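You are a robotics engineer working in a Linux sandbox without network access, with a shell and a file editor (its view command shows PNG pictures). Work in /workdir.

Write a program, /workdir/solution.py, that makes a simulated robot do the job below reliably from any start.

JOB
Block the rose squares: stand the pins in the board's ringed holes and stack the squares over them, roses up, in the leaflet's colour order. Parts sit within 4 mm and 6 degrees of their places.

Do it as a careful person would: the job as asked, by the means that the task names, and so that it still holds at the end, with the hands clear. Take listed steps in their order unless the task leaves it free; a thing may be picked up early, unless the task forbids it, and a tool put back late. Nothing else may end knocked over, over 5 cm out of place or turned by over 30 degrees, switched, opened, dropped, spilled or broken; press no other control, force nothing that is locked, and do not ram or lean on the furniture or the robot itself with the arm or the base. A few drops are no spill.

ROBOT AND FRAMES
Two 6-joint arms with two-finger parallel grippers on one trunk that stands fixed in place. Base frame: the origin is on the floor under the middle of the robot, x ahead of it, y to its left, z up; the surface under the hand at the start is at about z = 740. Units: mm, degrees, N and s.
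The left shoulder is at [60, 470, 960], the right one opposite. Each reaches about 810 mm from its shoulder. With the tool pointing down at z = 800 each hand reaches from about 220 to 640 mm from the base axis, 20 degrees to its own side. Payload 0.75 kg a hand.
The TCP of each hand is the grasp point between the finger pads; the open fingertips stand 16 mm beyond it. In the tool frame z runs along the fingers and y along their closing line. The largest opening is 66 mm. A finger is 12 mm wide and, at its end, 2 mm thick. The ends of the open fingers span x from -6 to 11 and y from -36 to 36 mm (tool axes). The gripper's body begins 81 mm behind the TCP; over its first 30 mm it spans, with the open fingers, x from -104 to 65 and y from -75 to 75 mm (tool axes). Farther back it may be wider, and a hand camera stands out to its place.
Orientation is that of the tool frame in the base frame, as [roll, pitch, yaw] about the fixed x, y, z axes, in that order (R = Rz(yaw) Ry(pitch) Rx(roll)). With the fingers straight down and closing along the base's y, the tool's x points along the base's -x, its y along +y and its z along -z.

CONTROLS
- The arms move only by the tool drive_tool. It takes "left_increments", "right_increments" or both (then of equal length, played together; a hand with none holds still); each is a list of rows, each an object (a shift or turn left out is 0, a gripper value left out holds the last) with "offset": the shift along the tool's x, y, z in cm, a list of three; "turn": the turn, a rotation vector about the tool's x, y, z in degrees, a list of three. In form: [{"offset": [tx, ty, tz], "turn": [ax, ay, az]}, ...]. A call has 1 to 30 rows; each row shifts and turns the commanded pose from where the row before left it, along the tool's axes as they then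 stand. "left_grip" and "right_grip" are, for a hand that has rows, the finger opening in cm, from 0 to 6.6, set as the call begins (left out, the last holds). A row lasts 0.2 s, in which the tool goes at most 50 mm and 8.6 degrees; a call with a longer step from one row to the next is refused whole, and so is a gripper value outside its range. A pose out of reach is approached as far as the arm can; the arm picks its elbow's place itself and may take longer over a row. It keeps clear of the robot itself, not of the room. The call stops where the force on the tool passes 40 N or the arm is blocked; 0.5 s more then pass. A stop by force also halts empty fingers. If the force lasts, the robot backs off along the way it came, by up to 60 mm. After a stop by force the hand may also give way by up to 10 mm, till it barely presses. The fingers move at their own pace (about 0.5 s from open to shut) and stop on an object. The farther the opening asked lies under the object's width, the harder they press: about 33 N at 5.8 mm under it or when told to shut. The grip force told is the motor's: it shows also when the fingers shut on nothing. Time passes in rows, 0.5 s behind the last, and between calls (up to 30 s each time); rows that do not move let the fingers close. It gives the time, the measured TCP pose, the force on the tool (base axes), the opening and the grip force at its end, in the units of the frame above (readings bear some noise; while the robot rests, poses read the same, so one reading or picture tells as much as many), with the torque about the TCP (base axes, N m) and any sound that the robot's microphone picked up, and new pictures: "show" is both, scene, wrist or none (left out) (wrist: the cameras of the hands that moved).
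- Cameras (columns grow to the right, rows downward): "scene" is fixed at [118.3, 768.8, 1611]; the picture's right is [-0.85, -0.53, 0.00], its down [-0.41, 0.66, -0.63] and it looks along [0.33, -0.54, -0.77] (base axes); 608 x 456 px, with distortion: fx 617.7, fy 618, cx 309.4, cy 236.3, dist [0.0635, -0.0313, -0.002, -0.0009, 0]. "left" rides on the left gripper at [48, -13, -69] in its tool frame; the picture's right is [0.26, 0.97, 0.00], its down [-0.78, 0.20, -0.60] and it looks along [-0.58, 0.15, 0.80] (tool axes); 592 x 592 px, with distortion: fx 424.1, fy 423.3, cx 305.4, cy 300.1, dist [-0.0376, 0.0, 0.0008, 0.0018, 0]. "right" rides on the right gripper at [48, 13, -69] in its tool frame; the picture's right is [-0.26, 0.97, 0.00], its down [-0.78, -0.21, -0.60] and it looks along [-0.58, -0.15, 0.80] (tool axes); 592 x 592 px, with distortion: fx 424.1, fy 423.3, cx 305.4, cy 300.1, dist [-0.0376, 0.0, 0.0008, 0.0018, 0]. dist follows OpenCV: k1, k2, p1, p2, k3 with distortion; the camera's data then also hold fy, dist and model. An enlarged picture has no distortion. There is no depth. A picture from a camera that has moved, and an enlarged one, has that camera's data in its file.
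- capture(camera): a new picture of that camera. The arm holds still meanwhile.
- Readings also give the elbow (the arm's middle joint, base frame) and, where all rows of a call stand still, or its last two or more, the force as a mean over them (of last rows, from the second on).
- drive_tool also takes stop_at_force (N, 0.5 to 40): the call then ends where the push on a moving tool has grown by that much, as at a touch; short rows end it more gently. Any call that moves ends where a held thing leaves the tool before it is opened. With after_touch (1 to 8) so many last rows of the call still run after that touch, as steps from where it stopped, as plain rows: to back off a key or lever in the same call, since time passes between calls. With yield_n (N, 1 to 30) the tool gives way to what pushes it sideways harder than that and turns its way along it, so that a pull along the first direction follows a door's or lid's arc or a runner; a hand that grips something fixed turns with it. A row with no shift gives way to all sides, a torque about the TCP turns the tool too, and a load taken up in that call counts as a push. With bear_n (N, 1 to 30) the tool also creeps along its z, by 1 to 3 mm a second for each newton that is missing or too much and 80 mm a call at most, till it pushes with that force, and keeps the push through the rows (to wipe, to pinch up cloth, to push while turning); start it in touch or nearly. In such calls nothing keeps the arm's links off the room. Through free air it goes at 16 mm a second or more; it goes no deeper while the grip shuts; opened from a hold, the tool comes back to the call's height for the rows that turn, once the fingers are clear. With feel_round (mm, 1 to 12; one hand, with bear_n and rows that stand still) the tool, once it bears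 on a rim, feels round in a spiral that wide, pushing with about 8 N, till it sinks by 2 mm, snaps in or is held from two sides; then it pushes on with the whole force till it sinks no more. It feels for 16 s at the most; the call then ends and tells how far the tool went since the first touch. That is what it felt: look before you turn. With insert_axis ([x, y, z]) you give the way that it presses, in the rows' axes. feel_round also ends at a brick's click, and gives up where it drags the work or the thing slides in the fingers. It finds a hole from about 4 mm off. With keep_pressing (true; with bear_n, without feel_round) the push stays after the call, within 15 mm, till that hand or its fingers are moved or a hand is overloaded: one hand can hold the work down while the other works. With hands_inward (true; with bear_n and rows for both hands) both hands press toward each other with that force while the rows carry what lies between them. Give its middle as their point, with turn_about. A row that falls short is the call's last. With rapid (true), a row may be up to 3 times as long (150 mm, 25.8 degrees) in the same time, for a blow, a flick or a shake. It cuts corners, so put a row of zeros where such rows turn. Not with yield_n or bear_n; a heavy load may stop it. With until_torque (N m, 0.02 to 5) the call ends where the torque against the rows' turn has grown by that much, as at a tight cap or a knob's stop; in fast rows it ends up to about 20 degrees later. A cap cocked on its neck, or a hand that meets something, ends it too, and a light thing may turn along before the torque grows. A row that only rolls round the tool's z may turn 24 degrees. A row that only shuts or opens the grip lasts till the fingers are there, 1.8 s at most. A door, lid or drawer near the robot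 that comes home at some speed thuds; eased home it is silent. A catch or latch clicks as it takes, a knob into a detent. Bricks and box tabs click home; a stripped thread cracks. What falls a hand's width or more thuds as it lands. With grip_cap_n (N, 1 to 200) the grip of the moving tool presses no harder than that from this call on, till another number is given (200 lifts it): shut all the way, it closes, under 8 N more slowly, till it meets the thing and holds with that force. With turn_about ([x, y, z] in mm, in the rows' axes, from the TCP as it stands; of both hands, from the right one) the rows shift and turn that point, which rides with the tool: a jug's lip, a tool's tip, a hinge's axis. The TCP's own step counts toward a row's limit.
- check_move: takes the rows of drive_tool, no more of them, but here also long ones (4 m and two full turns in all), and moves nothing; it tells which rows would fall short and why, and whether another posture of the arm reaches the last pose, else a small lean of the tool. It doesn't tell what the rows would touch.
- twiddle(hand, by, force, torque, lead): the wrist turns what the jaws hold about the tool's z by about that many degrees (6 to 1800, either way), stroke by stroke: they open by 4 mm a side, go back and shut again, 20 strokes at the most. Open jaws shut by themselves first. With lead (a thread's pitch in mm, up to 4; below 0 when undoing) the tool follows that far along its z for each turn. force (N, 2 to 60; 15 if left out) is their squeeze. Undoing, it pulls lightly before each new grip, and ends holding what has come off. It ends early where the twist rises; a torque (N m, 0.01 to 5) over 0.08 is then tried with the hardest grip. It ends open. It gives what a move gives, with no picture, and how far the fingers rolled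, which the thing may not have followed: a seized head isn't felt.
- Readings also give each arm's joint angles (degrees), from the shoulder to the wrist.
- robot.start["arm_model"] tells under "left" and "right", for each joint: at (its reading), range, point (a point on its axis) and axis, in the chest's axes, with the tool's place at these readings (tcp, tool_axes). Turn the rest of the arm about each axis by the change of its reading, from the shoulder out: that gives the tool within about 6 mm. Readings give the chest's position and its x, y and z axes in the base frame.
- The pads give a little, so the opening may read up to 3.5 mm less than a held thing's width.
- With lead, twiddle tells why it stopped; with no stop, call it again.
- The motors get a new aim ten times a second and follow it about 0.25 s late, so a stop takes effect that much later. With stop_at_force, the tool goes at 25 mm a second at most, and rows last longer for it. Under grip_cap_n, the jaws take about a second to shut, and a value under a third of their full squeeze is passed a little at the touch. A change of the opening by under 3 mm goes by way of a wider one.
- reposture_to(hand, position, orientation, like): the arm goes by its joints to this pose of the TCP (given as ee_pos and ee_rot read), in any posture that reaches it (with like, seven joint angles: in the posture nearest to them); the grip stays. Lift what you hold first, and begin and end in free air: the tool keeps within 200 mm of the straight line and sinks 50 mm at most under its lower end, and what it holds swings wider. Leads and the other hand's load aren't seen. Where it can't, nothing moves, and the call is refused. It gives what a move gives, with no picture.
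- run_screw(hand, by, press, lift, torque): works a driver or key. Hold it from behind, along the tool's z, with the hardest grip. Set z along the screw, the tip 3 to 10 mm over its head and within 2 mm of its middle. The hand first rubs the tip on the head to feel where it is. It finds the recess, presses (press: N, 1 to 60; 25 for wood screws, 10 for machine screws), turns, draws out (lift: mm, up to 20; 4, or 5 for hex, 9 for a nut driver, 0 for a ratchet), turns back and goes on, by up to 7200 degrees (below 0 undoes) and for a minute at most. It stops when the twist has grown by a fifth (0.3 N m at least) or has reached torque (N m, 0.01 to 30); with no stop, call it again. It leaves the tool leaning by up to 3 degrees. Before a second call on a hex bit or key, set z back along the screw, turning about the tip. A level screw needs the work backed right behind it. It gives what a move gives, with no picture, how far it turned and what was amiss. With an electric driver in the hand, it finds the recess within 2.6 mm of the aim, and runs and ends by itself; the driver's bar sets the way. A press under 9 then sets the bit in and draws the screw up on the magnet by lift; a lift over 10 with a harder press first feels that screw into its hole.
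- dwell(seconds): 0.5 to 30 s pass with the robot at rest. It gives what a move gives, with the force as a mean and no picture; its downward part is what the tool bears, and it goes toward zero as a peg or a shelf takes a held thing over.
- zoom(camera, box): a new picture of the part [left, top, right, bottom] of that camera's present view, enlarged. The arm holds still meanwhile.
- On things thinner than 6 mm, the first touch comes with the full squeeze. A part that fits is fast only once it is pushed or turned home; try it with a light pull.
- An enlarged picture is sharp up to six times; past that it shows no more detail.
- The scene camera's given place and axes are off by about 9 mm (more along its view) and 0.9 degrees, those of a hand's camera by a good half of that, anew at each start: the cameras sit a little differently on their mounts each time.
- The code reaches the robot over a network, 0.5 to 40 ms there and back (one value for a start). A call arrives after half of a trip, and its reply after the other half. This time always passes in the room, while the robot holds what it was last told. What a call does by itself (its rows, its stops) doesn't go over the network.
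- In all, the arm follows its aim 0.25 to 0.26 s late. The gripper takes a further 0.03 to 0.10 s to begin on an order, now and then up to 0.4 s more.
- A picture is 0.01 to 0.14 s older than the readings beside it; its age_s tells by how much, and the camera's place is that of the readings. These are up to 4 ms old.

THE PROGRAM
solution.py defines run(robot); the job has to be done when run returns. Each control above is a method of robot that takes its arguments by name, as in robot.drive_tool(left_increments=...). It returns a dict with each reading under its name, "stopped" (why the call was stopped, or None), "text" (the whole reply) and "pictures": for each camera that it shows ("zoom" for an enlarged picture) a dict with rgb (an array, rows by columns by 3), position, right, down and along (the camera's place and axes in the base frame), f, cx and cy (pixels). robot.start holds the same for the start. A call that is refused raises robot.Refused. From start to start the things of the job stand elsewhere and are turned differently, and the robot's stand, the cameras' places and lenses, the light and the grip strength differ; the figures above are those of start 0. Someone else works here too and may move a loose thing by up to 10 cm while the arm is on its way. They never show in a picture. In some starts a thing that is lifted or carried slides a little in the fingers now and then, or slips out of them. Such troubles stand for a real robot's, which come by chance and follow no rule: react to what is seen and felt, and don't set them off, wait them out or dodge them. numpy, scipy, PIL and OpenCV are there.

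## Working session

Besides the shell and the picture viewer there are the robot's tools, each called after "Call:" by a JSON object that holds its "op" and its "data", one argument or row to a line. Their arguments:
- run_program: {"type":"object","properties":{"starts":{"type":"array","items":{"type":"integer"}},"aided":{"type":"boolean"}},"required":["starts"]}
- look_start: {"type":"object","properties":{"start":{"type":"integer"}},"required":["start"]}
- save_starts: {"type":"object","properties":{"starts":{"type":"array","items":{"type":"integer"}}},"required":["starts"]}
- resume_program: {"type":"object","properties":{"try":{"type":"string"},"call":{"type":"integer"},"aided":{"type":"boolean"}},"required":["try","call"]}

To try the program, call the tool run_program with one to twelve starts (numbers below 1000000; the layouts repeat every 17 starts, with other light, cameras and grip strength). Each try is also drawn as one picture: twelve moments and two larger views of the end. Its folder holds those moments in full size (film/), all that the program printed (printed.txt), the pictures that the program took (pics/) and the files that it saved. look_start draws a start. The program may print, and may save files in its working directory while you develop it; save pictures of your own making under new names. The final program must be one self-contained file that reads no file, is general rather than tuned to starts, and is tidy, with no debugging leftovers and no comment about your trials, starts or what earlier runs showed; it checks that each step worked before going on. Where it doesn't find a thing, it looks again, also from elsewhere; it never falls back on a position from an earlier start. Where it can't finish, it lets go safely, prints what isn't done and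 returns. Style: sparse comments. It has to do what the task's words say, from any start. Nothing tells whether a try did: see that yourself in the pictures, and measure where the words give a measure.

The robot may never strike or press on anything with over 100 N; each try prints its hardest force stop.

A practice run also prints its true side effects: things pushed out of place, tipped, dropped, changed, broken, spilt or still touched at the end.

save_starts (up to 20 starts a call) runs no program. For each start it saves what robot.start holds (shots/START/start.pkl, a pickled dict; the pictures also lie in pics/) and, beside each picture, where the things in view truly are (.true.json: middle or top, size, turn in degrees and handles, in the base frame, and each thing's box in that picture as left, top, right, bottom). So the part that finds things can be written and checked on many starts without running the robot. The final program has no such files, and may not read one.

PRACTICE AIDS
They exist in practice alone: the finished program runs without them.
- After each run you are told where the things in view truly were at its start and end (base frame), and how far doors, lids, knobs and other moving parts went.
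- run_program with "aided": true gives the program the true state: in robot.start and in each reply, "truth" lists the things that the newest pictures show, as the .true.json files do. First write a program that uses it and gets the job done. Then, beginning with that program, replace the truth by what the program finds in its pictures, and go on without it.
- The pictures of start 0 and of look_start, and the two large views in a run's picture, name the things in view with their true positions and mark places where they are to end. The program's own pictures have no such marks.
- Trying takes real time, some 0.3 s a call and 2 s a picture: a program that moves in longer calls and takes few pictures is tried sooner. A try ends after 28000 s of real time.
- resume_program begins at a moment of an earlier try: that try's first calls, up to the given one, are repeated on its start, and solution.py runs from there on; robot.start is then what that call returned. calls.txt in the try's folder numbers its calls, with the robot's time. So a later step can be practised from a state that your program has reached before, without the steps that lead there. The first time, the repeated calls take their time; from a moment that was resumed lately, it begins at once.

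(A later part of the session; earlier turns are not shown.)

```bash
cd /workdir; wc -l src/*.py dev/*.py; cat src/a_geom.py src/b_cam.py
```

```text
   109 src/a_geom.py
    79 src/b_cam.py
   160 src/c_things.py
    92 src/d_board.py
    55 src/d_pinview.py
    73 src/e_hand.py
   251 src/f_arm.py
   140 src/g_job.py
   170 src/h_pins.py
   301 src/i_squares.py
  1430 dev/S.py
    16 dev/a1.py
    21 dev/a10.py
    19 dev/a11.py
    25 dev/a12.py
    17 dev/a13.py
    25 dev/a14.py
    24 dev/a15.py
    22 dev/a2.py
    19 dev/a3.py
    37 dev/a4.py
    10 dev/a5.py
    12 dev/a6.py
    22 dev/a7.py
    22 dev/a8.py
     8 dev/a9.py
    37 dev/base.py
     9 dev/build.py
    22 dev/c1.py
    17 dev/cov.py
    31 dev/kin.py
    11 dev/last.py
    16 dev/lay.py
     4 dev/m1.py
    22 dev/mont.py
    14 dev/moved.py
    43 dev/p1.py
    17 dev/p2.py
    21 dev/p3.py
    24 dev/p4.py
     9 dev/plot.py
    20 dev/reach.py
    15 dev/shape.py
     6 dev/show.py
    10 dev/t_board.py
    10 dev/t_spot.py
    13 dev/tile.py
     4 dev/tr.py
    18 dev/util.py
    10 dev/v1.py
    12 dev/v10.py
    19 dev/v11.py
    13 dev/v2.py
     9 dev/v3.py
     9 dev/v4.py
    20 dev/v5.py
     4 dev/v6.py
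     9 dev/v7.py
     8 dev/v8.py
    13 dev/v9.py
    72 dev/vis0.py
    38 dev/x1.py
    35 dev/x2.py
    23 dev/x3.py
    22 dev/x4.py
    24 dev/x5.py
    36 dev/x6.py
    62 dev/x7.py
    58 dev/x8.py
    20 dev/x_common.py
  4068 total
"""Stand the pins in the blocking board and stack the rose squares over them."""
import functools
import itertools

import cv2
import numpy as np
from scipy.optimize import least_squares
from scipy.spatial.transform import Rotation

UP = np.array([0.0, 0.0, 1.0])
TABLE = 740.0
DECK = 25.0
PIN_LENGTH, PIN_RADIUS, HOLE_DEPTH = 85.0, 2.5, 18.3
STANDING = PIN_LENGTH - HOLE_DEPTH
PIN_TOP = TABLE + DECK + STANDING


# ---------------------------------------------------------------- geometry

def norm(v, axis=None):
    return np.linalg.norm(v, axis=axis)


def turn(vector):
    return cv2.Rodrigues(np.radians(np.asarray(vector, float)))[0]


def turn_of(R):
    return Rotation.from_matrix(R[:3, :3]).as_rotvec(degrees=True)


def pose(R=np.eye(3), p=(0, 0, 0)):
    T = np.eye(4)
    T[:3, :3], T[:3, 3] = R, p
    return T


def flat_pose(x, y, z, yaw):
    return pose(turn([0, 0, yaw]), [x, y, z])


def nudge(six):
    return pose(turn(six[3:6]), six[:3])


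def inverse(T):
    return pose(T[:3, :3].T, -T[:3, :3].T @ T[:3, 3])


def carry(T, points):
    return np.asarray(points, float) @ T[:3, :3].T + T[:3, 3]


def shifted(T, by):
    return pose(T[:3, :3], T[:3, 3] + by)


def pivoted(T, point, vector):
    return pose(p=point) @ pose(turn(vector)) @ shifted(T, -point)


def bearing(v):
    return np.degrees(np.arctan2(v[1], v[0]))


def yaw_of(T):
    return bearing(T[:2, 0])


def lean_of(axis):
    return np.degrees(np.arccos(np.clip(axis[2] / norm(axis), -1, 1)))


def wrap(angle, period=360.0):
    return (angle + period / 2) % period - period / 2


def levelled(T):
    return flat_pose(*T[:3, 3], yaw_of(T))


def blend(A, B, share):
    R = turn(share * turn_of(B[:3, :3] @ A[:3, :3].T)) @ A[:3, :3]
    return pose(R, A[:3, 3] + share * (B[:3, 3] - A[:3, 3]))


def hand_axes(heading, tilt):
    """Fingers down, then swung by tilt towards the heading; the closing line stays level."""
    return turn([0, 0, heading]) @ turn([0, -tilt, 0]) @ np.diag([-1.0, 1.0, -1.0])


def heading_of(T):
    return bearing(T[:2, 1]) - 90


def hand_at(point, heading, tilt, pad):
    R = hand_axes(heading, tilt)
    return pose(R, point - R @ pad)


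def first(options):
    """The option whose first entry, its cost, is least."""
    return min(options, key=lambda option: option[0])


class Trouble(Exception):
    pass


# ---------------------------------------------------------------- pictures

def white_of(rgb):
    pixels = rgb.reshape(-1, 3)[::7].astype(float)
    top = pixels.max(1)
    pixels = pixels[(top > 80) & (top < 250) & (pixels.min(1) > 0.7 * top)]
    return np.median(pixels / pixels.mean(1, keepdims=True), 0) if len(pixels) > 200 else np.ones(3)


def sample(image, pixels):
    pixels = np.clip(pixels, -1e4, 1e4).astype(np.float32)
    return cv2.remap(image, pixels[..., 0], pixels[..., 1], cv2.INTER_LINEAR, borderValue=0)


def chroma(rgb):
    r, g, b = np.moveaxis(np.log(rgb + 12), -1, 0)
    return np.stack([r - g, b - (r + g) / 2], -1)


class View:
    """A picture with its lens and the best known pose of its camera."""

    def __init__(self, picture, white=1.0):
        self.rgb = np.ascontiguousarray(picture["rgb"] / white, np.float32)
        self.open = np.ones(self.rgb.shape[:2], np.float32)
        u, _, vt = np.linalg.svd(np.array([picture["right"], picture["down"], picture["along"]], float).T)
        self.pose = pose(u @ vt, picture["position"])
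        self.K = np.array([[picture["f"], 0, picture["cx"]],
                           [0, picture.get("fy", picture["f"]), picture["cy"]], [0, 0, 1.0]])
        self.dist = np.array(picture.get("dist", np.zeros(5)), float)

    @property
    def eye(self):
        return self.pose[:3, 3]

    def project(self, local):
        z = np.maximum(local[..., 2], 1e-3)
        x, y = local[..., 0] / z, local[..., 1] / z
        k1, k2, p1, p2, k3 = self.dist
        r = np.minimum(x * x + y * y, 1.5)
        gain = 1 + r * (k1 + r * (k2 + r * k3))
        u = x * gain + 2 * p1 * x * y + p2 * (r + 2 * x * x)
        v = y * gain + p1 * (r + 2 * y * y) + 2 * p2 * x * y
        return np.stack([self.K[0, 0] * u + self.K[0, 2], self.K[1, 1] * v + self.K[1, 2]], -1)

    def pixels(self, points):
        return self.project(carry(inverse(self.pose), points))

    def rays(self, pixels):
        flat = cv2.undistortPoints(np.asarray(pixels, float).reshape(-1, 1, 2), self.K, self.dist)
        return np.c_[flat.reshape(-1, 2), np.ones(len(flat))] @ self.pose[:3, :3].T

    def pale(self):
        """1 where the picture is as light and colourless as the table."""
        top = self.rgb.max(2)
        return ((self.rgb.min(2) > 0.7 * top) & (top > 0.4 * np.percentile(top, 85))).astype(np.float32)

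    def cover(self, points):
        """Mark what a convex body hides."""
        local = carry(inverse(self.pose), points)
        hull = cv2.convexHull(self.project(local[local[:, 2] > 5]).astype(np.int32))
        cv2.fillConvexPoly(self.open, hull, 0)
        cv2.polylines(self.open, [hull], True, 0, int(self.K[0, 0] / 60))

    def plan(self, frame, half, scale, image=None):
        """The picture laid flat on the xy plane of a frame, at scale pixels a millimetre."""
        xs, ys = (np.arange(-h * scale, h * scale + 1) / scale for h in half)
        T = inverse(self.pose) @ frame
        local = xs[None, :, None] * T[:3, 0] + ys[:, None, None] * T[:3, 1] + T[:3, 3]
        return sample(self.rgb if image is None else image, self.project(local))

    def locate(self, points, pixels, guess):
        """The pose of a thing whose points lie at these pixels."""
        T = inverse(self.pose) @ guess
        r, t = cv2.solvePnPRefineLM(np.ascontiguousarray(points), np.ascontiguousarray(pixels), self.K,
                                    self.dist, cv2.Rodrigues(T[:3, :3])[0], T[:3, 3:].copy())
        return self.pose @ pose(cv2.Rodrigues(r)[0], t.ravel())
```

```bash
cd /workdir; cat src/c_things.py src/d_board.py src/d_pinview.py
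```

```text
# ---------------------------------------------------------------- flat things

class Slab:
    """A rectangular thing of one colour. Its frame lies at the middle of its underside."""

    def __init__(self, name, half, thickness, hue, saturation, band=None, eyelets=()):
        self.name, self.half, self.thickness = name, np.array(half, float), thickness
        self.hue, self.saturation, self.band = hue, saturation, band
        self.period = 90 if half[0] == half[1] else 180
        points, normals = [], []
        for k, sign in itertools.product((0, 1), (-1, 1)):
            out, along = sign * np.eye(3)[k], np.eye(3)[1 - k]
            for s in np.linspace(-1, 1, 30) * (half[1 - k] - 7):
                points.append(out * half[k] + s * along)
                normals.append(out)
        for eyelet, angle in itertools.product(eyelets, range(0, 360, 30)):
            out = turn([0, 0, angle])[0]
            points.append(eyelet - EYELET * out)
            normals.append(out)
        self.points, self.normals = np.array(points), np.array(normals)
        self.pose = None

    def likeness(self, view):
        """1 where the picture has this thing's colour, -1 where it has not."""
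        hue, saturation, _ = cv2.split(cv2.cvtColor(cv2.GaussianBlur(view.rgb, (0, 0), 0.8) + 6, cv2.COLOR_RGB2HSV))
        (hue_from, hue_to), (low, high) = self.hue, self.saturation
        inside = np.minimum(((hue_to - hue_from) / 2 - abs(wrap(hue - (hue_from + hue_to) / 2))) / 2,
                            np.minimum(saturation - low, high - saturation) / 0.04)
        return np.clip(inside, -1, 1).astype(np.float32)

    def spot(self, view, around, half, height=0):
        """Search a region at a height over the table: the best match (0 to 1) and its pose."""
        scale, half = 0.4, np.ceil(np.array(half) / 5) * 5
        frame = pose(p=[*around[:2], TABLE + height + 0.7 * self.thickness])
        plan = view.plan(frame, half, scale, self.likeness(view) * view.open)
        reach = int((norm(self.half) + 30) * scale)
        pale = 0.5 + cv2.blur(view.plan(frame, half, scale, (view.pale() - 0.5) * view.open), (2 * reach, 2 * reach))
        y, x = np.mgrid[-reach:reach + 1, -reach:reach + 1] / scale
        best = (-1, None)
        for yaw in np.arange(0, self.period, 5 if self.band is None else 7.5):
            local = np.stack([x, y], -1) @ turn([0, 0, yaw])[:2, :2]
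            beyond = (abs(local) - self.half).max(-1)
            own = (beyond < 0) & (beyond > -(self.band or 25))
            other = (beyond > 2 + self.thickness / 4) & (beyond < 10 + self.thickness / 2)
            if self.band:
                other |= (beyond < -self.band - 3) & (beyond > -self.band - 10)
            match = cv2.filter2D(plan, -1, own / own.sum() - other / other.sum(), borderType=cv2.BORDER_CONSTANT)
            _, score, _, at = cv2.minMaxLoc(match * np.minimum(pale + 0.3, 1))
            if score / 2 > best[0]:
                best = (score / 2, flat_pose(*(frame[:2, 3] + np.array(at) / scale - half), TABLE + height, yaw))
        return best

    def match(self, view, T):
        """From 0 to 1: how much more of this thing's colour shows just inside its outline than outside."""
        rim, normals = self.points[:120] + self.thickness * UP, self.normals[:120]
        far = np.einsum("ij,ij->i", carry(inverse(T), view.eye) - rim, normals) < 0
        pixels = view.pixels(carry(T, np.array([rim - 5 * normals, rim + 5 * normals - np.outer(~far, self.thickness * UP)])))
        seen = sample(view.open, pixels).min(0) > 0.99
        inner, outer = sample(self.likeness(view), pixels)[:, seen]
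        return (inner - outer).sum() / 2 / max(seen.sum(), 10)

    def gaps(self, half, centres, yaw):
        """The gaps between this thing and a rectangle laid at each of some places."""
        own, other = self.pose[:2, :2], turn([0, 0, yaw])[:2, :2]
        axes = np.c_[own, other]
        return (abs((centres - self.pose[:2, 3]) @ axes) - self.half @ abs(own.T @ axes) - half @ abs(other.T @ axes)).max(1)

    def edges(self, view, T, reach, colour):
        """Where the outline truly lies, within reach of where a pose puts it."""
        eye = carry(inverse(T), view.eye)
        near = np.einsum("ij,ij->i", eye - self.points, self.normals) > 0
        points = self.points + np.where(near, 0, self.thickness)[:, None] * UP
        step = max(0.2, reach / 15)
        offsets, width = np.arange(-23, 24) * step, 8
        pixels = view.pixels(carry(T, points[:, None] + offsets[:, None] * self.normals[:, None]))
        seen = sample(view.open, pixels) > 0.99
        gap = norm(chroma(sample(view.rgb, pixels)) - colour, -1)
        sums = np.pad(np.cumsum(np.minimum(gap, 0.45), 1), ((0, 0), (1, 0)))
        inner, outer = (sums[:, width:-width] - sums[:, :-2 * width]), (sums[:, 2 * width:] - sums[:, width:-width])
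        rows, at = np.arange(len(points)), (outer - inner).argmax(1)
        window = at[:, None] + np.arange(2 * width)
        profile = gap[rows[:, None], window]
        low, high = np.median(profile[:, :5], 1), np.median(profile[:, -4:], 1)
        # A block's shaded side is not reliably told from the table, so only its far edges count.
        seen[near] &= self.band is not None
        good = seen[rows[:, None], window].all(1) & (high - low > 0.15) & (low < 0.36) & (at > 0) & (at < 31)
        share = np.clip((high[:, None] - profile) / np.maximum(high - low, 0.01)[:, None], 0, 1)
        found = offsets[at] + (share.sum(1) - 0.5) * step
        places = carry(T, points + found[:, None] * self.normals)
        return points[good], self.normals[good], places[good], seen[:, 15:32].all(1).sum()

    def refine(self, view, guess, spread, reaches):
        """Fit the outline, keeping to about spread (mm and degrees) of the guess: the share that fits, and the pose."""
        likeness, x, T = self.likeness(view) * view.open, np.zeros(6), guess
        for reach in reaches:
            inside = view.pixels(carry(T, self.points - 6 * self.normals + self.thickness * UP))[None]
            own = sample(likeness, inside) > 0
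            if own.sum() < 12:
                return 0, None
            colour = np.median(chroma(sample(view.rgb, inside))[own], 0)
            points, normals, places, seen = self.edges(view, T, reach, colour)
            if len(points) < 20:
                return 0, None
            planes = np.cross(places - view.eye, np.cross(UP, normals) @ T[:3, :3].T)
            planes /= norm(planes, 1)[:, None]

            def misfit(x):
                return np.einsum("ij,ij->i", carry(guess @ nudge(x), points) - view.eye, planes)

            for _ in range(5):
                error = misfit(x)
                J = np.array([misfit(x + 0.01 * e) - error for e in np.eye(6)]).T / 0.01
                weights = 0.5 / (1 + (error / (0.25 * reach)) ** 2) ** 2
                A = J.T @ (J * weights[:, None]) + np.diag(np.power(spread, -2.0))
                x -= np.linalg.solve(A, J.T @ (weights * error) + x / np.square(spread))
            T = guess @ nudge(x)
        fitting = abs(misfit(x)) < 0.8 + norm(T[:3, 3] - view.eye) / view.K[0, 0]
        sure = np.sqrt(np.diag(np.linalg.inv(A)))[[0, 1, 5]].max() < 2
        return sure * fitting.sum() / max(seen, 50), T

    def fit(self, view, guesses, spread, reaches=(6, 3, 2), least=0.4):
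        """The best pose that the outline gives from some guesses, or None."""
        best = (least, None)
        for guess in guesses:
            best = max(best, self.refine(view, guess, spread, reaches), key=lambda option: option[0])
            if best[0] > 0.75:
                break
        return best[1]


def square(name, size, hue, saturation):
    half, band = {"large": (50.0, 12.5), "small": (40.0, 15.0)}[size]
    thing = Slab(name + " square", (half, half), 3.0, hue, saturation, band, corners(half - 10, half - 10))
    thing.size = size
    return thing


def corners(x, y):
    return np.array([[-x, -y, 0], [-x, y, 0], [x, -y, 0], [x, y, 0]], float)


def leaflet_order():
    return [square("teal", "large", (165, 200), (0.25, 2)), square("blue", "small", (205, 240), (0.3, 2)),
            square("yellow", "large", (37, 58), (0.45, 2)), square("orange", "small", (10, 30), (0.55, 2)),
            square("purple", "large", (258, 298), (0.25, 2)), square("green", "small", (90, 135), (0.25, 2)),
            square("pink", "large", (325, 358), (0.22, 0.62))]


def make_board():
    return Slab("board", (130, 80), DECK, (28, 44), (0.35, 0.75))


def make_holder():
    return Slab("pin block", (80, 33), DECK, (2, 29), (0.2, 0.66))


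EYELET = 4.6
SLOTS = np.array([[x, y, DECK] for x in (-60, -20, 20, 60) for y in (-18, 18)])


# ---------------------------------------------------------------- the board's holes

HOLES = np.array([[x, y, DECK] for x in range(-110, 111, 20) for y in range(-60, 61, 20)])
RINGS = {"large": corners(40, 40) + [-70, 0, DECK], "small": corners(30, 30) + [60, -10, DECK]}
RINGED = np.vstack(list(RINGS.values()))
CHAMFER = 0.7


def is_ringed(hole):
    return norm(RINGED - hole, 1).min() < 1


def hole_pixels(view, board, window):
    scale, deck = 3, board @ pose(p=DECK * UP)
    plan, seen = view.plan(deck, (130, 80), scale), view.plan(deck, (130, 80), scale, view.open)
    grey = np.log(plan[..., 0] + plan[..., 1] + 8)
    radius = np.hypot(*np.mgrid[-15:16, -15:16]) / scale
    core, rim = (radius < 2.6).astype(np.float32), ((radius > 3.2) & (radius < 4.4)).astype(np.float32)
    darkness = cv2.filter2D(grey, -1, rim / rim.sum() - core / core.sum())
    angles, radii = np.arange(16) * np.pi / 8, np.arange(1.2, 4.6, 0.1)
    spokes = np.c_[np.cos(angles), np.sin(angles)]
    w, points, places = int(window * scale), [], []
    for hole in HOLES:
        j, i = ((hole[:2] + [130, 80]) * scale).astype(int)
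        patch = darkness[i - w:i + w + 1, j - w:j + w + 1]
        di, dj = np.unravel_index(patch.argmax(), patch.shape)
        if patch[di, dj] < 0.17 or min(di, dj) == 0 or max(di, dj) == 2 * w or seen[i, j] < 1:
            continue
        middle = np.array([j + dj - w, i + di - w])
        profile = sample(grey, middle + scale * spokes[:, None] * radii[None, :, None])
        around = profile[:, -6:].mean(1)
        red, green, blue = plan[middle[1] - 14:middle[1] + 15, middle[0] - 14:middle[0] + 15].mean((0, 1))
        if np.ptp(around) > 0.45 or blue > 0.75 * red or not 0.6 * red < green < 0.95 * red:
            continue
        rise = np.maximum(np.diff(np.exp(profile - around[:, None]), axis=1), 0) ** 3
        edge = rise @ (radii[:-1] + 0.05) / (rise.sum(1) + 1e-12)
        points.append(hole - CHAMFER * UP)
        places.append([*(middle / scale - [130, 80] + spokes.T @ edge / 8), 0])
    return np.array(points), view.pixels(carry(deck, np.reshape(places, (-1, 3))))


def track_board(view, board, windows=(6, 2.5, 1.5)):
    """Fit the grid of holes from a guess good to a few millimetres: (pose, points, pixels) or None."""
    for window in windows:
        points, pixels = hole_pixels(view, board, window)
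        for _ in range(3):
            if len(points) < 10 or np.linalg.svd(points - points.mean(0))[1][1] < 30:
                return None
            board = view.locate(points, pixels, board)
            error = norm(view.pixels(carry(board, points)) - pixels, 1)
            good = error < max(2.5 * np.median(error), 0.5)
            points, pixels = points[good], pixels[good]
    millimetres = np.median(error) * norm(board[:3, 3] - view.eye) / view.K[0, 0]
    return (board, points, pixels) if millimetres < 0.45 and lean_of(board[:3, 2]) < 10 else None


def trim_board(view, board):
    """Correct a nearly right pose of the board by the holes in view, however few: the pose, or None."""
    x = np.zeros(4)

    def misses(x):
        return view.pixels(carry(board @ flat_pose(*x), points)) - pixels

    for window in (6, 2):
        points, pixels = hole_pixels(view, board @ flat_pose(*x), window)
        if len(points) < 3:
            return None
        x = least_squares(lambda x: np.r_[misses(x).ravel(), x / [12, 12, 3, 1.5]], x,
                          loss="soft_l1", f_scale=0.5, max_nfev=20).x
    return board @ flat_pose(*x) if (norm(misses(x), 1) < 1.5).sum() >= max(3, 0.6 * len(points)) else None


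def rings_seen(view, board, holes=RINGED):
    """How many of the red and blue rings show where they belong."""
    angles = np.arange(12) * np.pi / 6
    circle = np.c_[np.cos(angles), np.sin(angles), 0 * angles]
    ring, wood = (np.median(chroma(sample(view.rgb, view.pixels(carry(board, holes[:, None] + r * circle)))), 1)
                  for r in (6.3, 10))
    redder, bluer = (ring - wood).T
    return np.where(holes[:, 0] < 0, redder > 0.25, bluer > 0.5).sum()


def find_bare_board(view, slab, guess):
    """From a rough pose: the outline, then the holes, then by the rings which way round it lies."""
    outline = slab.fit(view, [guess], (20, 20, 15, 4, 4, 10), (15, 10, 6, 4))
    for flip in (0, 180) if outline is not None else ():
        found = track_board(view, outline @ flat_pose(0, 0, 0, flip))
        if found and rings_seen(view, found[0]) >= 3:
            return found
    return None


# ---------------------------------------------------------------- pins in pictures

@functools.lru_cache(8)
def grain(view):
    """The way the edges run, in doubled angles. Steel mirrors its surroundings, so faint edges count too."""
    smooth = cv2.GaussianBlur(np.log(view.rgb + 25), (0, 0), 1.0)
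    slope = cv2.Sobel(smooth, -1, 1, 0) / 8 + 1j * cv2.Sobel(smooth, -1, 0, 1) / 8
    field = view.open * (slope ** 2).sum(2) / ((abs(slope) ** 2).sum(2) + 0.02 ** 2)
    return np.dstack([field.real, field.imag]).astype(np.float32)


def pin_scores(view, end, base, ends, bare):
    """How well a pin's pointed end and its shaft show, for each place of the end; with their shares in view."""
    axis = (end - base) / norm(end - base)
    angles = np.arange(36) * np.pi / 18
    circle = np.c_[np.cos(angles), np.sin(angles)] @ np.linalg.svd(axis[None])[2][1:]
    rings = np.vstack([end + 1.2 * circle, end - 4.5 * axis + PIN_RADIUS * circle, base + PIN_RADIUS * circle])
    hull = cv2.convexHull(view.pixels(rings).astype(np.float32))[:, 0] @ [1, 1j]
    hull = np.r_[hull, hull[0]]
    lengths = np.r_[0, np.cumsum(abs(np.diff(hull)))]
    outline = np.interp(np.linspace(0, lengths[-1], 300), lengths, hull)
    tangents = np.gradient(outline) / abs(np.gradient(outline))
    near, far = view.pixels(np.array([end, base])) @ [1, 1j]
    outward, scale = (near - far) / abs(near - far), view.K[0, 0] / norm(end - view.eye)
    beyond = near + scale * outward * (np.arange(3, 8)[:, None] + [-2.5j, 2.5j]).ravel()
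    points, normals = np.r_[outline, beyond], -np.r_[tangents, np.full(len(beyond), outward)] ** 2
    back, index = ((near - points) / (near - far)).real, np.arange(len(points))
    cap = (back < 2.5 * scale / abs(near - far)) & (index < len(outline))
    shaft = ~cap & (back < bare) & (index < len(outline)) & (index % 3 == 0)
    weights = np.c_[cap / cap.sum() - 0.04 * (index >= len(outline)), shaft / max(shaft.sum(), 1)]
    weights *= sample(view.open, np.dstack([points.real, points.imag])).T
    used = weights.any(1)
    if not used.any():
        return np.zeros((len(ends), 2)), np.zeros(2)
    places = points[used] + np.outer(view.pixels(ends) @ [1, 1j] - near, 1 - back[used])
    found = sample(grain(view), np.dstack([places.real, places.imag]))
    return (found[..., 0] * normals[used].real + found[..., 1] * normals[used].imag) @ weights[used], \
        np.maximum(weights, 0).sum(0)


def find_pin(views, end, base, reach, bare=1.0):
    """Search for a pin's free end at its height, across and along the line of sight: its place, or None."""
    across, along = (np.arange(-r, r + 0.01, 0.2) for r in reach)
    axes = turn([0, 0, bearing(views[0].pose[:3, 2] + views[0].pose[:3, 1])]).T
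    ends, best = end + np.stack(np.meshgrid(along, across, [0]), -1).reshape(-1, 3) @ axes, (0.72, None)
    for play in (0, -1.2, 1.2):
        parts = [pin_scores(view, end, base + play * axes[1], ends, bare) for view in views]
        scores, shares = (sum(part) for part in zip(*parts))
        i = scores.sum(1).argmax()
        cap, shaft = scores[i] / np.maximum(shares, 0.4)
        if min(cap, shaft) > 0.25 and cap + shaft > best[0]:
            best = (cap + shaft, ends[i])
    return best[1]
```

```bash
cd /workdir; cat src/e_hand.py src/f_arm.py src/g_job.py
```

```text
# ---------------------------------------------------------------- the hand's shape

# Sections of a finger: z, its span in x, and its span in y beyond half the opening.
FINGER = np.array([[-76, -21, 19, 0, 27], [-60, -21, 19, 7, 27], [-50, -30, 26, 7, 26], [-38, -26, 18, 5.7, 24],
                   [0, -9, 11, 1.7, 9], [16, -3.5, 8.6, 0, 2]])
BODY = np.array([[[-22, -75, -95], [19, 75, -73]], [[-36, -75, -115], [30, 75, -90]],
                 [[43, -23, -94], [64, -7, -72]], [[19, -23, -92], [43, -7, -82]],
                 [[-110, -25, -138], [-36, 25, -92]]], float)


def shell(low, high, spacing):
    """Points on the faces of a box; a flat box gives its outline."""
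    low, high = np.asarray(low, float), np.asarray(high, float)
    axes = [np.linspace(a, b, int(np.ceil((b - a) / spacing)) + 1) for a, b in zip(low, high)]
    points = np.stack(np.meshgrid(*axes), -1).reshape(-1, 3)
    return points[(((points == low) | (points == high)) & (high > low)).any(1)]


def finger_shell():
    rings = []
    for z in np.arange(16, -77, -4):
        x0, x1, y0, y1 = (np.interp(z, FINGER[:, 0], column) for column in FINGER.T[1:])
        rings.append(shell([x0, y0, z], [x1, y1, z], 5))
    return np.vstack(rings)


FINGER_SHELL = finger_shell()
BODY_SHELL = np.vstack([shell(*box, 7) for box in BODY])


def hand_shell(side, opening):
    finger = FINGER_SHELL + [0, opening / 2, 0]
    return np.vstack([finger, finger * [1, -1, 1], BODY_SHELL * [1, 1 if side == "left" else -1, 1]])


def clearance(points, pins, slabs):
    """The least gap from points to upright pins, given by their tops, and to things lying on the table."""
    points, gap = points[points[:, 2] < PIN_TOP + 20], 20.0
    if not len(points):
        return gap
    for top in pins:
        away = points - top
        away[:, 2] = np.maximum(away[:, 2], 0)
        gap = min(gap, np.sqrt(np.einsum("ij,ij->i", away, away).min()) - PIN_RADIUS)
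    for slab in slabs:
        local = carry(inverse(slab.pose), points)
        gap = min(gap, np.maximum((abs(local[:, :2]) - slab.half).max(1), local[:, 2] - slab.thickness).min())
    return gap


def headroom(points, pins, margin):
    """How far points may sink before they come within a margin of upright pins."""
    room = np.inf
    for top in pins:
        near = np.square(points[:, :2] - top[:2]).sum(1) < (PIN_RADIUS + margin) ** 2
        room = min(room, points[near, 2].min(initial=np.inf) - top[2] - margin)
    return room


def fingertips(views):
    """Pixels of the open fingers' inner corners, from pictures with differing backgrounds."""
    value = cv2.GaussianBlur(np.median([view.rgb.max(2) for view in views], 0), (0, 0), 0.8)
    dark = value < 0.45 * np.median(value[:150]) + 0.55 * np.percentile(value, 12)
    _, labels, stats, middles = cv2.connectedComponentsWithStats(dark.astype(np.uint8))
    pixels = []
    for side in (-1, 1):
        label = 1 + np.argmax(stats[1:, 4] * (side * (middles[1:, 0] - value.shape[1] / 2) > 0))
        y, x = np.nonzero(labels == label)
        outermost = np.argsort(side * x + y)[:3]
        pixels.append([x[outermost].mean() - 0.7 * side, y[outermost].mean() - 0.7])
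    return np.array(pixels)


# ---------------------------------------------------------------- the arms

LINKS = np.array([[0, 0, 0], [60, 0, 300], [0, 0, 200], [0, 0, 99.7], [0, 0, 104.7], [0, 0, 95.0]])
SIX = [0, 1, 3, 4, 5, 6]
TCP = np.zeros(3)
OPEN = 66.0
CRUISE = PIN_TOP + 65
TIP_CORNERS = np.array([[8.6, -OPEN / 2, 16], [8.6, OPEN / 2, 16]])
# Degrees by which a joint's command leads it: per millimetre of the hand's lever, and against its friction.
SAG = np.array([0, 0.00273, 0.00135, 0.0025, 0.0025, 0])
DRAG, DRAG_BY_LEVER = np.array([0.14, 0.485, 0.32, 0.1, 0.15, 0.12]), np.array([0, 0.0014, 0, 0, 0, 0])


class Arm:
    """One arm. Poses are true ones: the readings corrected by the calibrated joint offsets."""

    def __init__(self, robot, side):
        self.robot, self.side, self.lens = robot, side, View(robot.start["pictures"][side])
        self.white = white_of(self.lens.rgb)
        model = robot.start["arm_model"][side]
        self.shoulder = np.add(robot.start["chest position"], model["point"][1])
        spin = [0, 0, np.sign(model["axis"][0][2])]
        self.axes = np.array([spin, [0, 1, 0], [0, 1, 0], spin, [0, 1, 0], spin])
        self.limits = np.array(model["range"])[SIX]
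        self.offsets, self.shift, self.trim = np.zeros(6), np.zeros(3), np.zeros((2, 6))
        self.take(robot.start)
        self.mount = self.told_mount = inverse(self.tool) @ self.lens.pose
        self.command, self.unreached = None, []

    def chain(self, q):
        R, p, axes, points = np.eye(3), self.shoulder, [], []
        for axis, link, angle in zip(self.axes, LINKS, q):
            axes.append(R @ axis)
            points.append(p)
            R = R @ turn(axis * angle)
            p = p + R @ link
        return pose(R, p), np.array(axes), np.array(points)

    def forward(self, q):
        return self.chain(q)[0]

    def wrist(self, T):
        return T[:3, 3] - LINKS[4:, 2].sum() * T[:3, 2] - self.shoulder

    def posture(self, T):
        """Joint angles for a pose, with the elbow up and the forearm rolled least; None if out of reach."""
        upper, fore = norm(LINKS[1]), LINKS[2, 2] + LINKS[3, 2]
        wrist = self.wrist(T)
        span, sign = norm(wrist), self.axes[0, 2]
        if not 170 < span < upper + fore - 7:
            return None
        crook = np.degrees(np.arctan2(LINKS[1, 0], LINKS[1, 2]))
        rise = np.degrees(np.arccos((upper ** 2 + span ** 2 - fore ** 2) / (2 * upper * span)))
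        bend = 180 - np.degrees(np.arccos((upper ** 2 + fore ** 2 - span ** 2) / (2 * upper * fore)))
        slope = lean_of(wrist) - rise
        frame = turn([0, 0, bearing(wrist)]) @ turn([0, slope + bend, 0])
        z = frame.T @ T[:3, 2]
        roll = wrap(bearing(z), 180) if norm(z[:2]) > 1e-6 else 0.0
        frame = frame @ turn([0, 0, roll])
        z = frame.T @ T[:3, 2]
        pitch = bearing([z[2], z[0]])
        twist = bearing((frame @ turn([0, pitch, 0])).T @ T[:3, 0])
        q = np.array([sign * bearing(wrist), slope - crook, bend + crook, sign * roll, pitch, sign * twist])
        return q if np.all((q > self.limits[:, 0] + 6) & (q < self.limits[:, 1] - 6)) else None

    def strain(self, T):
        """How awkward a pose is: near full stretch, with the forearm rolled far, or with the wrist straight."""
        q = self.posture(T)
        if q is None:
            return np.inf
        roll, pitch = abs(q[3]), q[4] - self.offsets[4]
        if pitch < 10 and roll > 3:
            return np.inf
        missed = sum(norm(T[:3, 3] - U[:3, 3]) < 30 and norm(turn_of(inverse(U) @ T)) < 12 for U in self.unreached)
        return max(0, norm(self.wrist(T)) - 570) / 6 + roll / 15 + max(0, 15 - pitch) / 5 + abs(q[5]) / 60 + 20 * missed

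    def radial(self, point):
        return bearing(point - self.shoulder)

    def solve(self, T, q, about=TCP, loose=False):
        """Joint angles near q that bring a point of the tool, and its axes, to those of T.

        If loose, the turn about the vertical gives way where it would cost a roll of the forearm.
        """
        q, goal, roll = np.array(q, float), carry(T, about), q[3]
        weights = np.array([3, 3, 0.2 if loose else 3])
        for _ in range(30):
            F, axes, points = self.chain(q)
            point = carry(F, about)
            J = np.vstack([np.radians(np.cross(axes, point - points).T), (weights * axes).T, 0.15 * np.eye(6)[3]])
            error = np.r_[goal - point, weights * turn_of(T[:3, :3] @ F[:3, :3].T), 0.15 * (roll - q[3])]
            step = np.linalg.solve(J.T @ J + 0.02 * np.eye(6), J.T @ error)
            q += step / max(1, abs(step).max() / 12)
            if abs(step).max() < 0.003:
                break
        return q

    def take(self, reply):
        R = Rotation.from_euler("xyz", reply[self.side + "_ee_rot"], degrees=True).as_matrix()
        angles = np.array(reply[self.side + "_joint angles"])[SIX]
        self.q_read = self.solve(pose(R, reply[self.side + "_ee_pos"] + self.shift), angles)
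        self.width, self.stopped, self.at_rest = reply[self.side + "_gripper_width"], reply["stopped"], False

    @property
    def q(self):
        return self.q_read + self.offsets

    @property
    def tool(self):
        return self.forward(self.q)

    def look(self):
        """A picture taken at rest."""
        if not self.at_rest:
            self.take(self.robot.dwell(seconds=0.5))
            self.at_rest = True
        view = View(self.robot.capture(camera=self.side)["pictures"][self.side], self.white)
        view.pose, view.q_read = self.tool @ self.mount, self.q_read
        for side in (-1, 1):
            view.cover(carry(self.tool, (FINGER_SHELL + [0, self.width / 2, 0]) * [1, side, 1])[FINGER_SHELL[:, 2] > -62])
        return view

    def aim(self, q, way=0):
        """The command that holds a posture, or brings the joints to it moving the given way."""
        T, axes, points = self.chain(q)
        lever = -np.einsum("ij,ij->i", np.cross(carry(T, [0, 0, -110]) - points, UP), axes)
        return q - self.offsets - SAG * lever + self.trim[0] + way * (DRAG + DRAG_BY_LEVER * abs(lever) + self.trim[1])

    def swing(self, q):
        """Go by the joints, through free air. This also makes the commanded pose known."""
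        aim = self.aim(q, np.sign(q - self.q) * (abs(q - self.q) > 0.3))
        T = shifted(self.forward(aim), -self.shift)
        angles = Rotation.from_matrix(T[:3, :3]).as_euler("xyz", degrees=True)
        self.take(self.robot.reposture_to(hand=self.side, position=T[:3, 3].tolist(), orientation=angles.tolist(),
                                          like=np.insert(aim, 2, 0).tolist()))
        self.command = self.aim(self.q) if self.stopped else aim

    def drive(self, aims, grip=None, **options):
        """Play a list of commanded joint angles; tells whether they ran to the end."""
        rows, T = [], self.forward(self.command)
        for aim in aims:
            begin, end = T, self.forward(aim)
            step = inverse(begin) @ end
            parts = int(max(norm(step[:3, 3]) / 48, norm(turn_of(step)) / 8.2)) + 1
            for i in range(parts):
                step = inverse(T) @ blend(begin, end, (i + 1) / parts)
                rows.append({"offset": (step[:3, 3] / 10).tolist(), "turn": turn_of(step).tolist()})
                T = T @ step
        if grip is not None:
            options[self.side + "_grip"] = grip / 10
        for first in range(0, len(rows), 30):
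            self.take(self.robot.drive_tool(**{self.side + "_increments": rows[first:first + 30]}, **options))
            if self.stopped:
                self.command = self.aim(self.q)
                return False
        self.command = aims[-1]
        return True

    def move(self, T, step=25.0, about=TCP, loose=False, free=True, **options):
        """Go in a straight line, leading each joint by its friction; in free air, learn the leads."""
        q = last = first = self.q
        begin, end = self.tool, self.forward(self.solve(T, q, about, loose))
        count = int(max(norm(end[:3, 3] - begin[:3, 3]) / step, norm(turn_of(inverse(begin) @ end)) / 6)) + 1
        aims, way = [], np.zeros(6)
        for i in range(count):
            q = self.solve(blend(begin, end, (i + 1) / count), q, about)
            moving = abs(q - last) > 0.03
            way, last = np.where(moving, np.sign(q - last), way), np.where(moving, q, last)
            aims += [self.aim(first, way)] * (i == 0) + [self.aim(q, way)]
        done = self.drive(aims + [aims[-1], self.aim(q)], **options)
        if done and free:
            error = np.clip(self.q - q, -0.5, 0.5) * (abs(self.q - first) > 0.1) * abs(way)
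            self.trim = np.clip(self.trim - 0.1 * np.array([error, error * way]), [[-1.5], [-0.3]], [[1.5], [1]])
        return done

    def settle(self, T, within, about=TCP, **how):
        """Move to a pose and correct the miss."""
        for _ in range(6):
            self.move(T, about=about, **how)
            error = carry(self.tool, about) - carry(T, about)
            twist = 0 if how.get("loose") else norm(turn_of(inverse(T) @ self.tool))
            miss = max(norm(error[:2]), abs(error[2]) / 1.5, twist)
            if miss < within:
                return
        if miss > within + 4:
            self.unreached.append(T)
            raise Trouble(f"the {self.side} hand did not get to its place")

    def rise(self, by, **how):
        return self.move(shifted(self.tool, by * UP), loose=True, **how)

    def withdraw(self):
        if self.tool[2, 3] < CRUISE - 25:
            self.rise(CRUISE - self.tool[2, 3])

    def travel(self, q):
        """Go to a posture over the tops of the pins."""
        self.withdraw()
        self.swing(q)

    def grip(self, opening, **options):
        return self.drive([self.aim(self.q)] * 4, grip=opening, **options)

    def vantage(self, target, distance, tilt=0, swerve=0, lowest=PIN_TOP + 45):
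        """A posture from which the camera sees a point, a little above the fingers in its picture."""
        sight = self.mount @ [0, -0.26 * distance, 0.966 * distance, 1]
        for lean in range(int(tilt), 65, 3):
            R = hand_axes(self.radial(target) + swerve, lean)
            T = pose(R, target - R @ sight[:3])
            T[2, 3] = max(T[2, 3], lowest)
            if self.posture(T) is not None and norm(self.wrist(T)) < 585:
                return self.posture(T)
        return None

    def align(self, seen, known):
        """Move this arm's frame so that a thing seen at one pose lies at the other."""
        angle = wrap(yaw_of(known) - yaw_of(seen))
        shift = known[:3, 3] - self.shoulder - turn([0, 0, angle]) @ (seen[:3, 3] - self.shoulder)
        self.offsets[0] += angle * self.axes[0, 2]
        self.shoulder, self.shift = self.shoulder + shift, self.shift + shift

    def forget(self):
        self.offsets, self.mount = np.zeros(6), self.told_mount

    def calibrate(self, sightings, board, tips=None):
        """Fit the joint offsets, the camera's mount and the board's pose to its holes and to the fingertips."""
        spread = np.r_[0.3, 1, 1, 3, 3, 3, 6, 6, 6, 0.6, 0.6, 0.6, 50, 50, 2, 10]
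        board = flat_pose(*board[:2, 3], TABLE, yaw_of(board))

        def unpack(x):
            return x[:6], self.told_mount @ nudge(x[6:12]), shifted(board, x[12:15]) @ flat_pose(0, 0, 0, x[15])

        def misses(T, points, pixels):
            local, lens = carry(T, points), self.lens
            return ((lens.project(local) - pixels) * local[:, 2:] / lens.K[0, 0]).ravel()

        def misfit(x):
            offsets, mount, place = unpack(x)
            parts = [0.3 * x / spread]
            for view, points, pixels in sightings:
                T = inverse(self.forward(view.q_read + offsets) @ mount) @ place
                parts.append(misses(T, points, pixels) * 3 / len(points) ** 0.5)
            if tips is not None:
                parts.append(1.5 * misses(inverse(mount), TIP_CORNERS, tips))
            return np.concatenate(parts)

        fit = least_squares(misfit, np.zeros(16), x_scale=spread, max_nfev=30)
        self.offsets, self.mount, board = unpack(fit.x)
        return board, norm(fit.fun[16:]) / 3 / len(sightings) ** 0.5


# ---------------------------------------------------------------- the workplace

ON_TABLE, ANYHOW = (10, 10, 2, 0.5, 0.5, 10), (10, 10, 15, 12, 12, 10)
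STANDS = {"left": [(330, 0, 0), (260, 0, -40), (260, 0, 40), (220, 30, 0), (200, 5, 0), (220, 20, 35), (220, 20, -35)],
          "right": [(380, 0, 0), (330, 0, -30), (330, 0, 30), (300, 35, 0), (420, 20, 0)]}
LOOKOUTS = np.array([[400, 220], [620, 150], [400, 480], [620, 480], [400, -10], [400, -220], [620, -170]], float)


class Bench:
    """The arms and what is known of the things on the table, in the left arm's frame."""

    def __init__(self, robot):
        self.left, self.right = Arm(robot, "left"), Arm(robot, "right")
        scene = robot.start["pictures"]["scene"]
        self.scene = View(scene, white_of(scene["rgb"]))
        self.board, self.holder, self.squares = make_board(), make_holder(), leaflet_order()
        self.stocked, self.standing = [(self.holder, slot) for slot in SLOTS], []

    def pin_tops(self):
        return [carry(thing.pose, hole + STANDING * UP)
                for thing, hole in self.stocked + [(self.board, hole) for hole in self.standing]]

    def park(self, arm):
        point = arm.shoulder + [110, -300 * np.sign(arm.shoulder[1]), 60]
        q = arm.posture(hand_at(point, arm.radial(point), 0, TCP))
        if abs(q - arm.q).max() > 6 or arm.command is None:
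            arm.travel(q)

    def make_way(self, arm):
        self.park(self.right if arm is self.left else self.left)

    def view_from(self, arm, q):
        self.make_way(arm)
        arm.travel(q)
        if arm.width < OPEN - 5:
            arm.grip(OPEN)
        return arm.look()

    def views_of(self, point, stands, arm=None):
        """Pictures of a point from some distances and sides, by this arm if it gets there."""
        arms = [arm or self.left, self.right if arm is not self.right else self.left]
        for distance, swerve in stands:
            for each in arms:
                q = each.vantage(point, distance, swerve=swerve)
                if q is not None:
                    view = self.view_from(each, q)
                    view.field = point, (0.8 * distance, 0.8 * distance)
                    yield view
                    break

    def sweep(self, near, stands=((430, 0), (340, 25), (340, -25))):
        """Pictures of the whole table, beginning near a point."""
        for stand, (x, y) in itertools.product(stands, sorted(LOOKOUTS, key=lambda at: norm(at - near[:2]))):
            yield from self.views_of(np.array([x, y, TABLE]), [stand], self.left if y > 0 else self.right)

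    def calibrate(self, arm, board):
        sightings, views = [], []
        for distance, tilt, swerve in STANDS[arm.side]:
            q = arm.vantage(carry(board, DECK * UP), distance, tilt, swerve)
            if q is None:
                continue
            views.append(self.view_from(arm, q))
            found = self.bare_board(views[-1], board)
            if found:
                sightings.append((views[-1], *found[1:]))
                board, _ = arm.calibrate(sightings, found[0])
        if len(sightings) >= 3:
            board, error = arm.calibrate(sightings, board, fingertips(views))
            if error < 1.5:
                return board
        arm.forget()
        raise Trouble("the board did not show clearly")

    def bare_board(self, view, guess):
        found = track_board(view, guess)
        if found and rings_seen(view, found[0]) >= 3:
            return found
        return find_bare_board(view, self.board, guess) or find_bare_board(
            view, self.board, self.board.spot(view, guess[:3, 3], (260, 260))[1])

    def prepare(self):
        """Calibrate both arms on the board and find everything else."""
        self.park(self.right)
        self.park(self.left)
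        self.scene.field = (500, 100), (300, 500)
        for view in itertools.chain([self.scene] * (self.board.pose is None), self.sweep(LOOKOUTS[1])):
            score, self.board.pose = self.board.spot(view, *view.field)
            if score > 0.45:
                break
        board = self.board.pose = self.calibrate(self.left, self.board.pose)
        seen = self.calibrate(self.right, board)
        self.find_board()
        if norm((self.board.pose - board)[:2, 3]) > 6:
            raise Trouble("the board was moved")
        self.right.align(seen, board)
        missing = [self.holder] + self.squares
        for view in self.sweep(LOOKOUTS[5]):
            missing = [thing for thing in missing if not self.notice(view, thing)]
            if not missing:
                break
        else:
            raise Trouble(f"the {missing[0].name} was not found")
        prints = [carry(thing.pose, corners(*thing.half)) for thing in [self.board, self.holder] + self.squares]
        self.ground = cv2.convexHull(np.vstack(prints)[:, :2].astype(np.float32))

    def notice(self, view, thing, astray=False):
        """Note a thing's pose if a picture shows it on the table or, if astray, on top of something."""
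        score, guess = thing.spot(view, *view.field)
        T = thing.fit(view, [guess], ON_TABLE, (8, 4, 2), 0.7 if astray else 0.55) if score > 0.2 else None
        if T is not None:
            T = levelled(T)
        elif astray:
            guesses = (thing.spot(view, *view.field, height)[1] for height in (12, 30, 60, 90))
            T = thing.fit(view, itertools.chain([thing.pose], guesses), ANYHOW, (10, 6, 3, 2), 0.55)
        if T is None or T[2, 3] < TABLE - 12:
            return False
        turned = 0 if thing.pose is None else yaw_of(thing.pose) - yaw_of(T)
        thing.pose = T @ flat_pose(0, 0, 0, thing.period * round(turned / thing.period))
        return True

    def find(self, thing, arm=None):
        """Look closely where a thing was; failing that, search the table. Gives the picture that shows it."""
        astray, size = thing in self.squares, 330 if thing is self.board else 210
        clues = (view for view in self.sweep(thing.pose[:3, 3]) if self.notice(view, thing, astray))
        for _ in itertools.chain([None], clues):
            for view in self.views_of(carry(thing.pose, thing.thickness * UP), [(size, 0), (size + 70, 30)], arm):
                if self.notice(view, thing, astray):
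                    return view
        raise Trouble(f"the {thing.name} was not found")

    def find_board(self):
        self.follow_board(self.find(self.board))

    def follow_board(self, view):
        found = trim_board(view, self.board.pose)
        if found is not None:
            self.board.pose = found
        return found is not None
```

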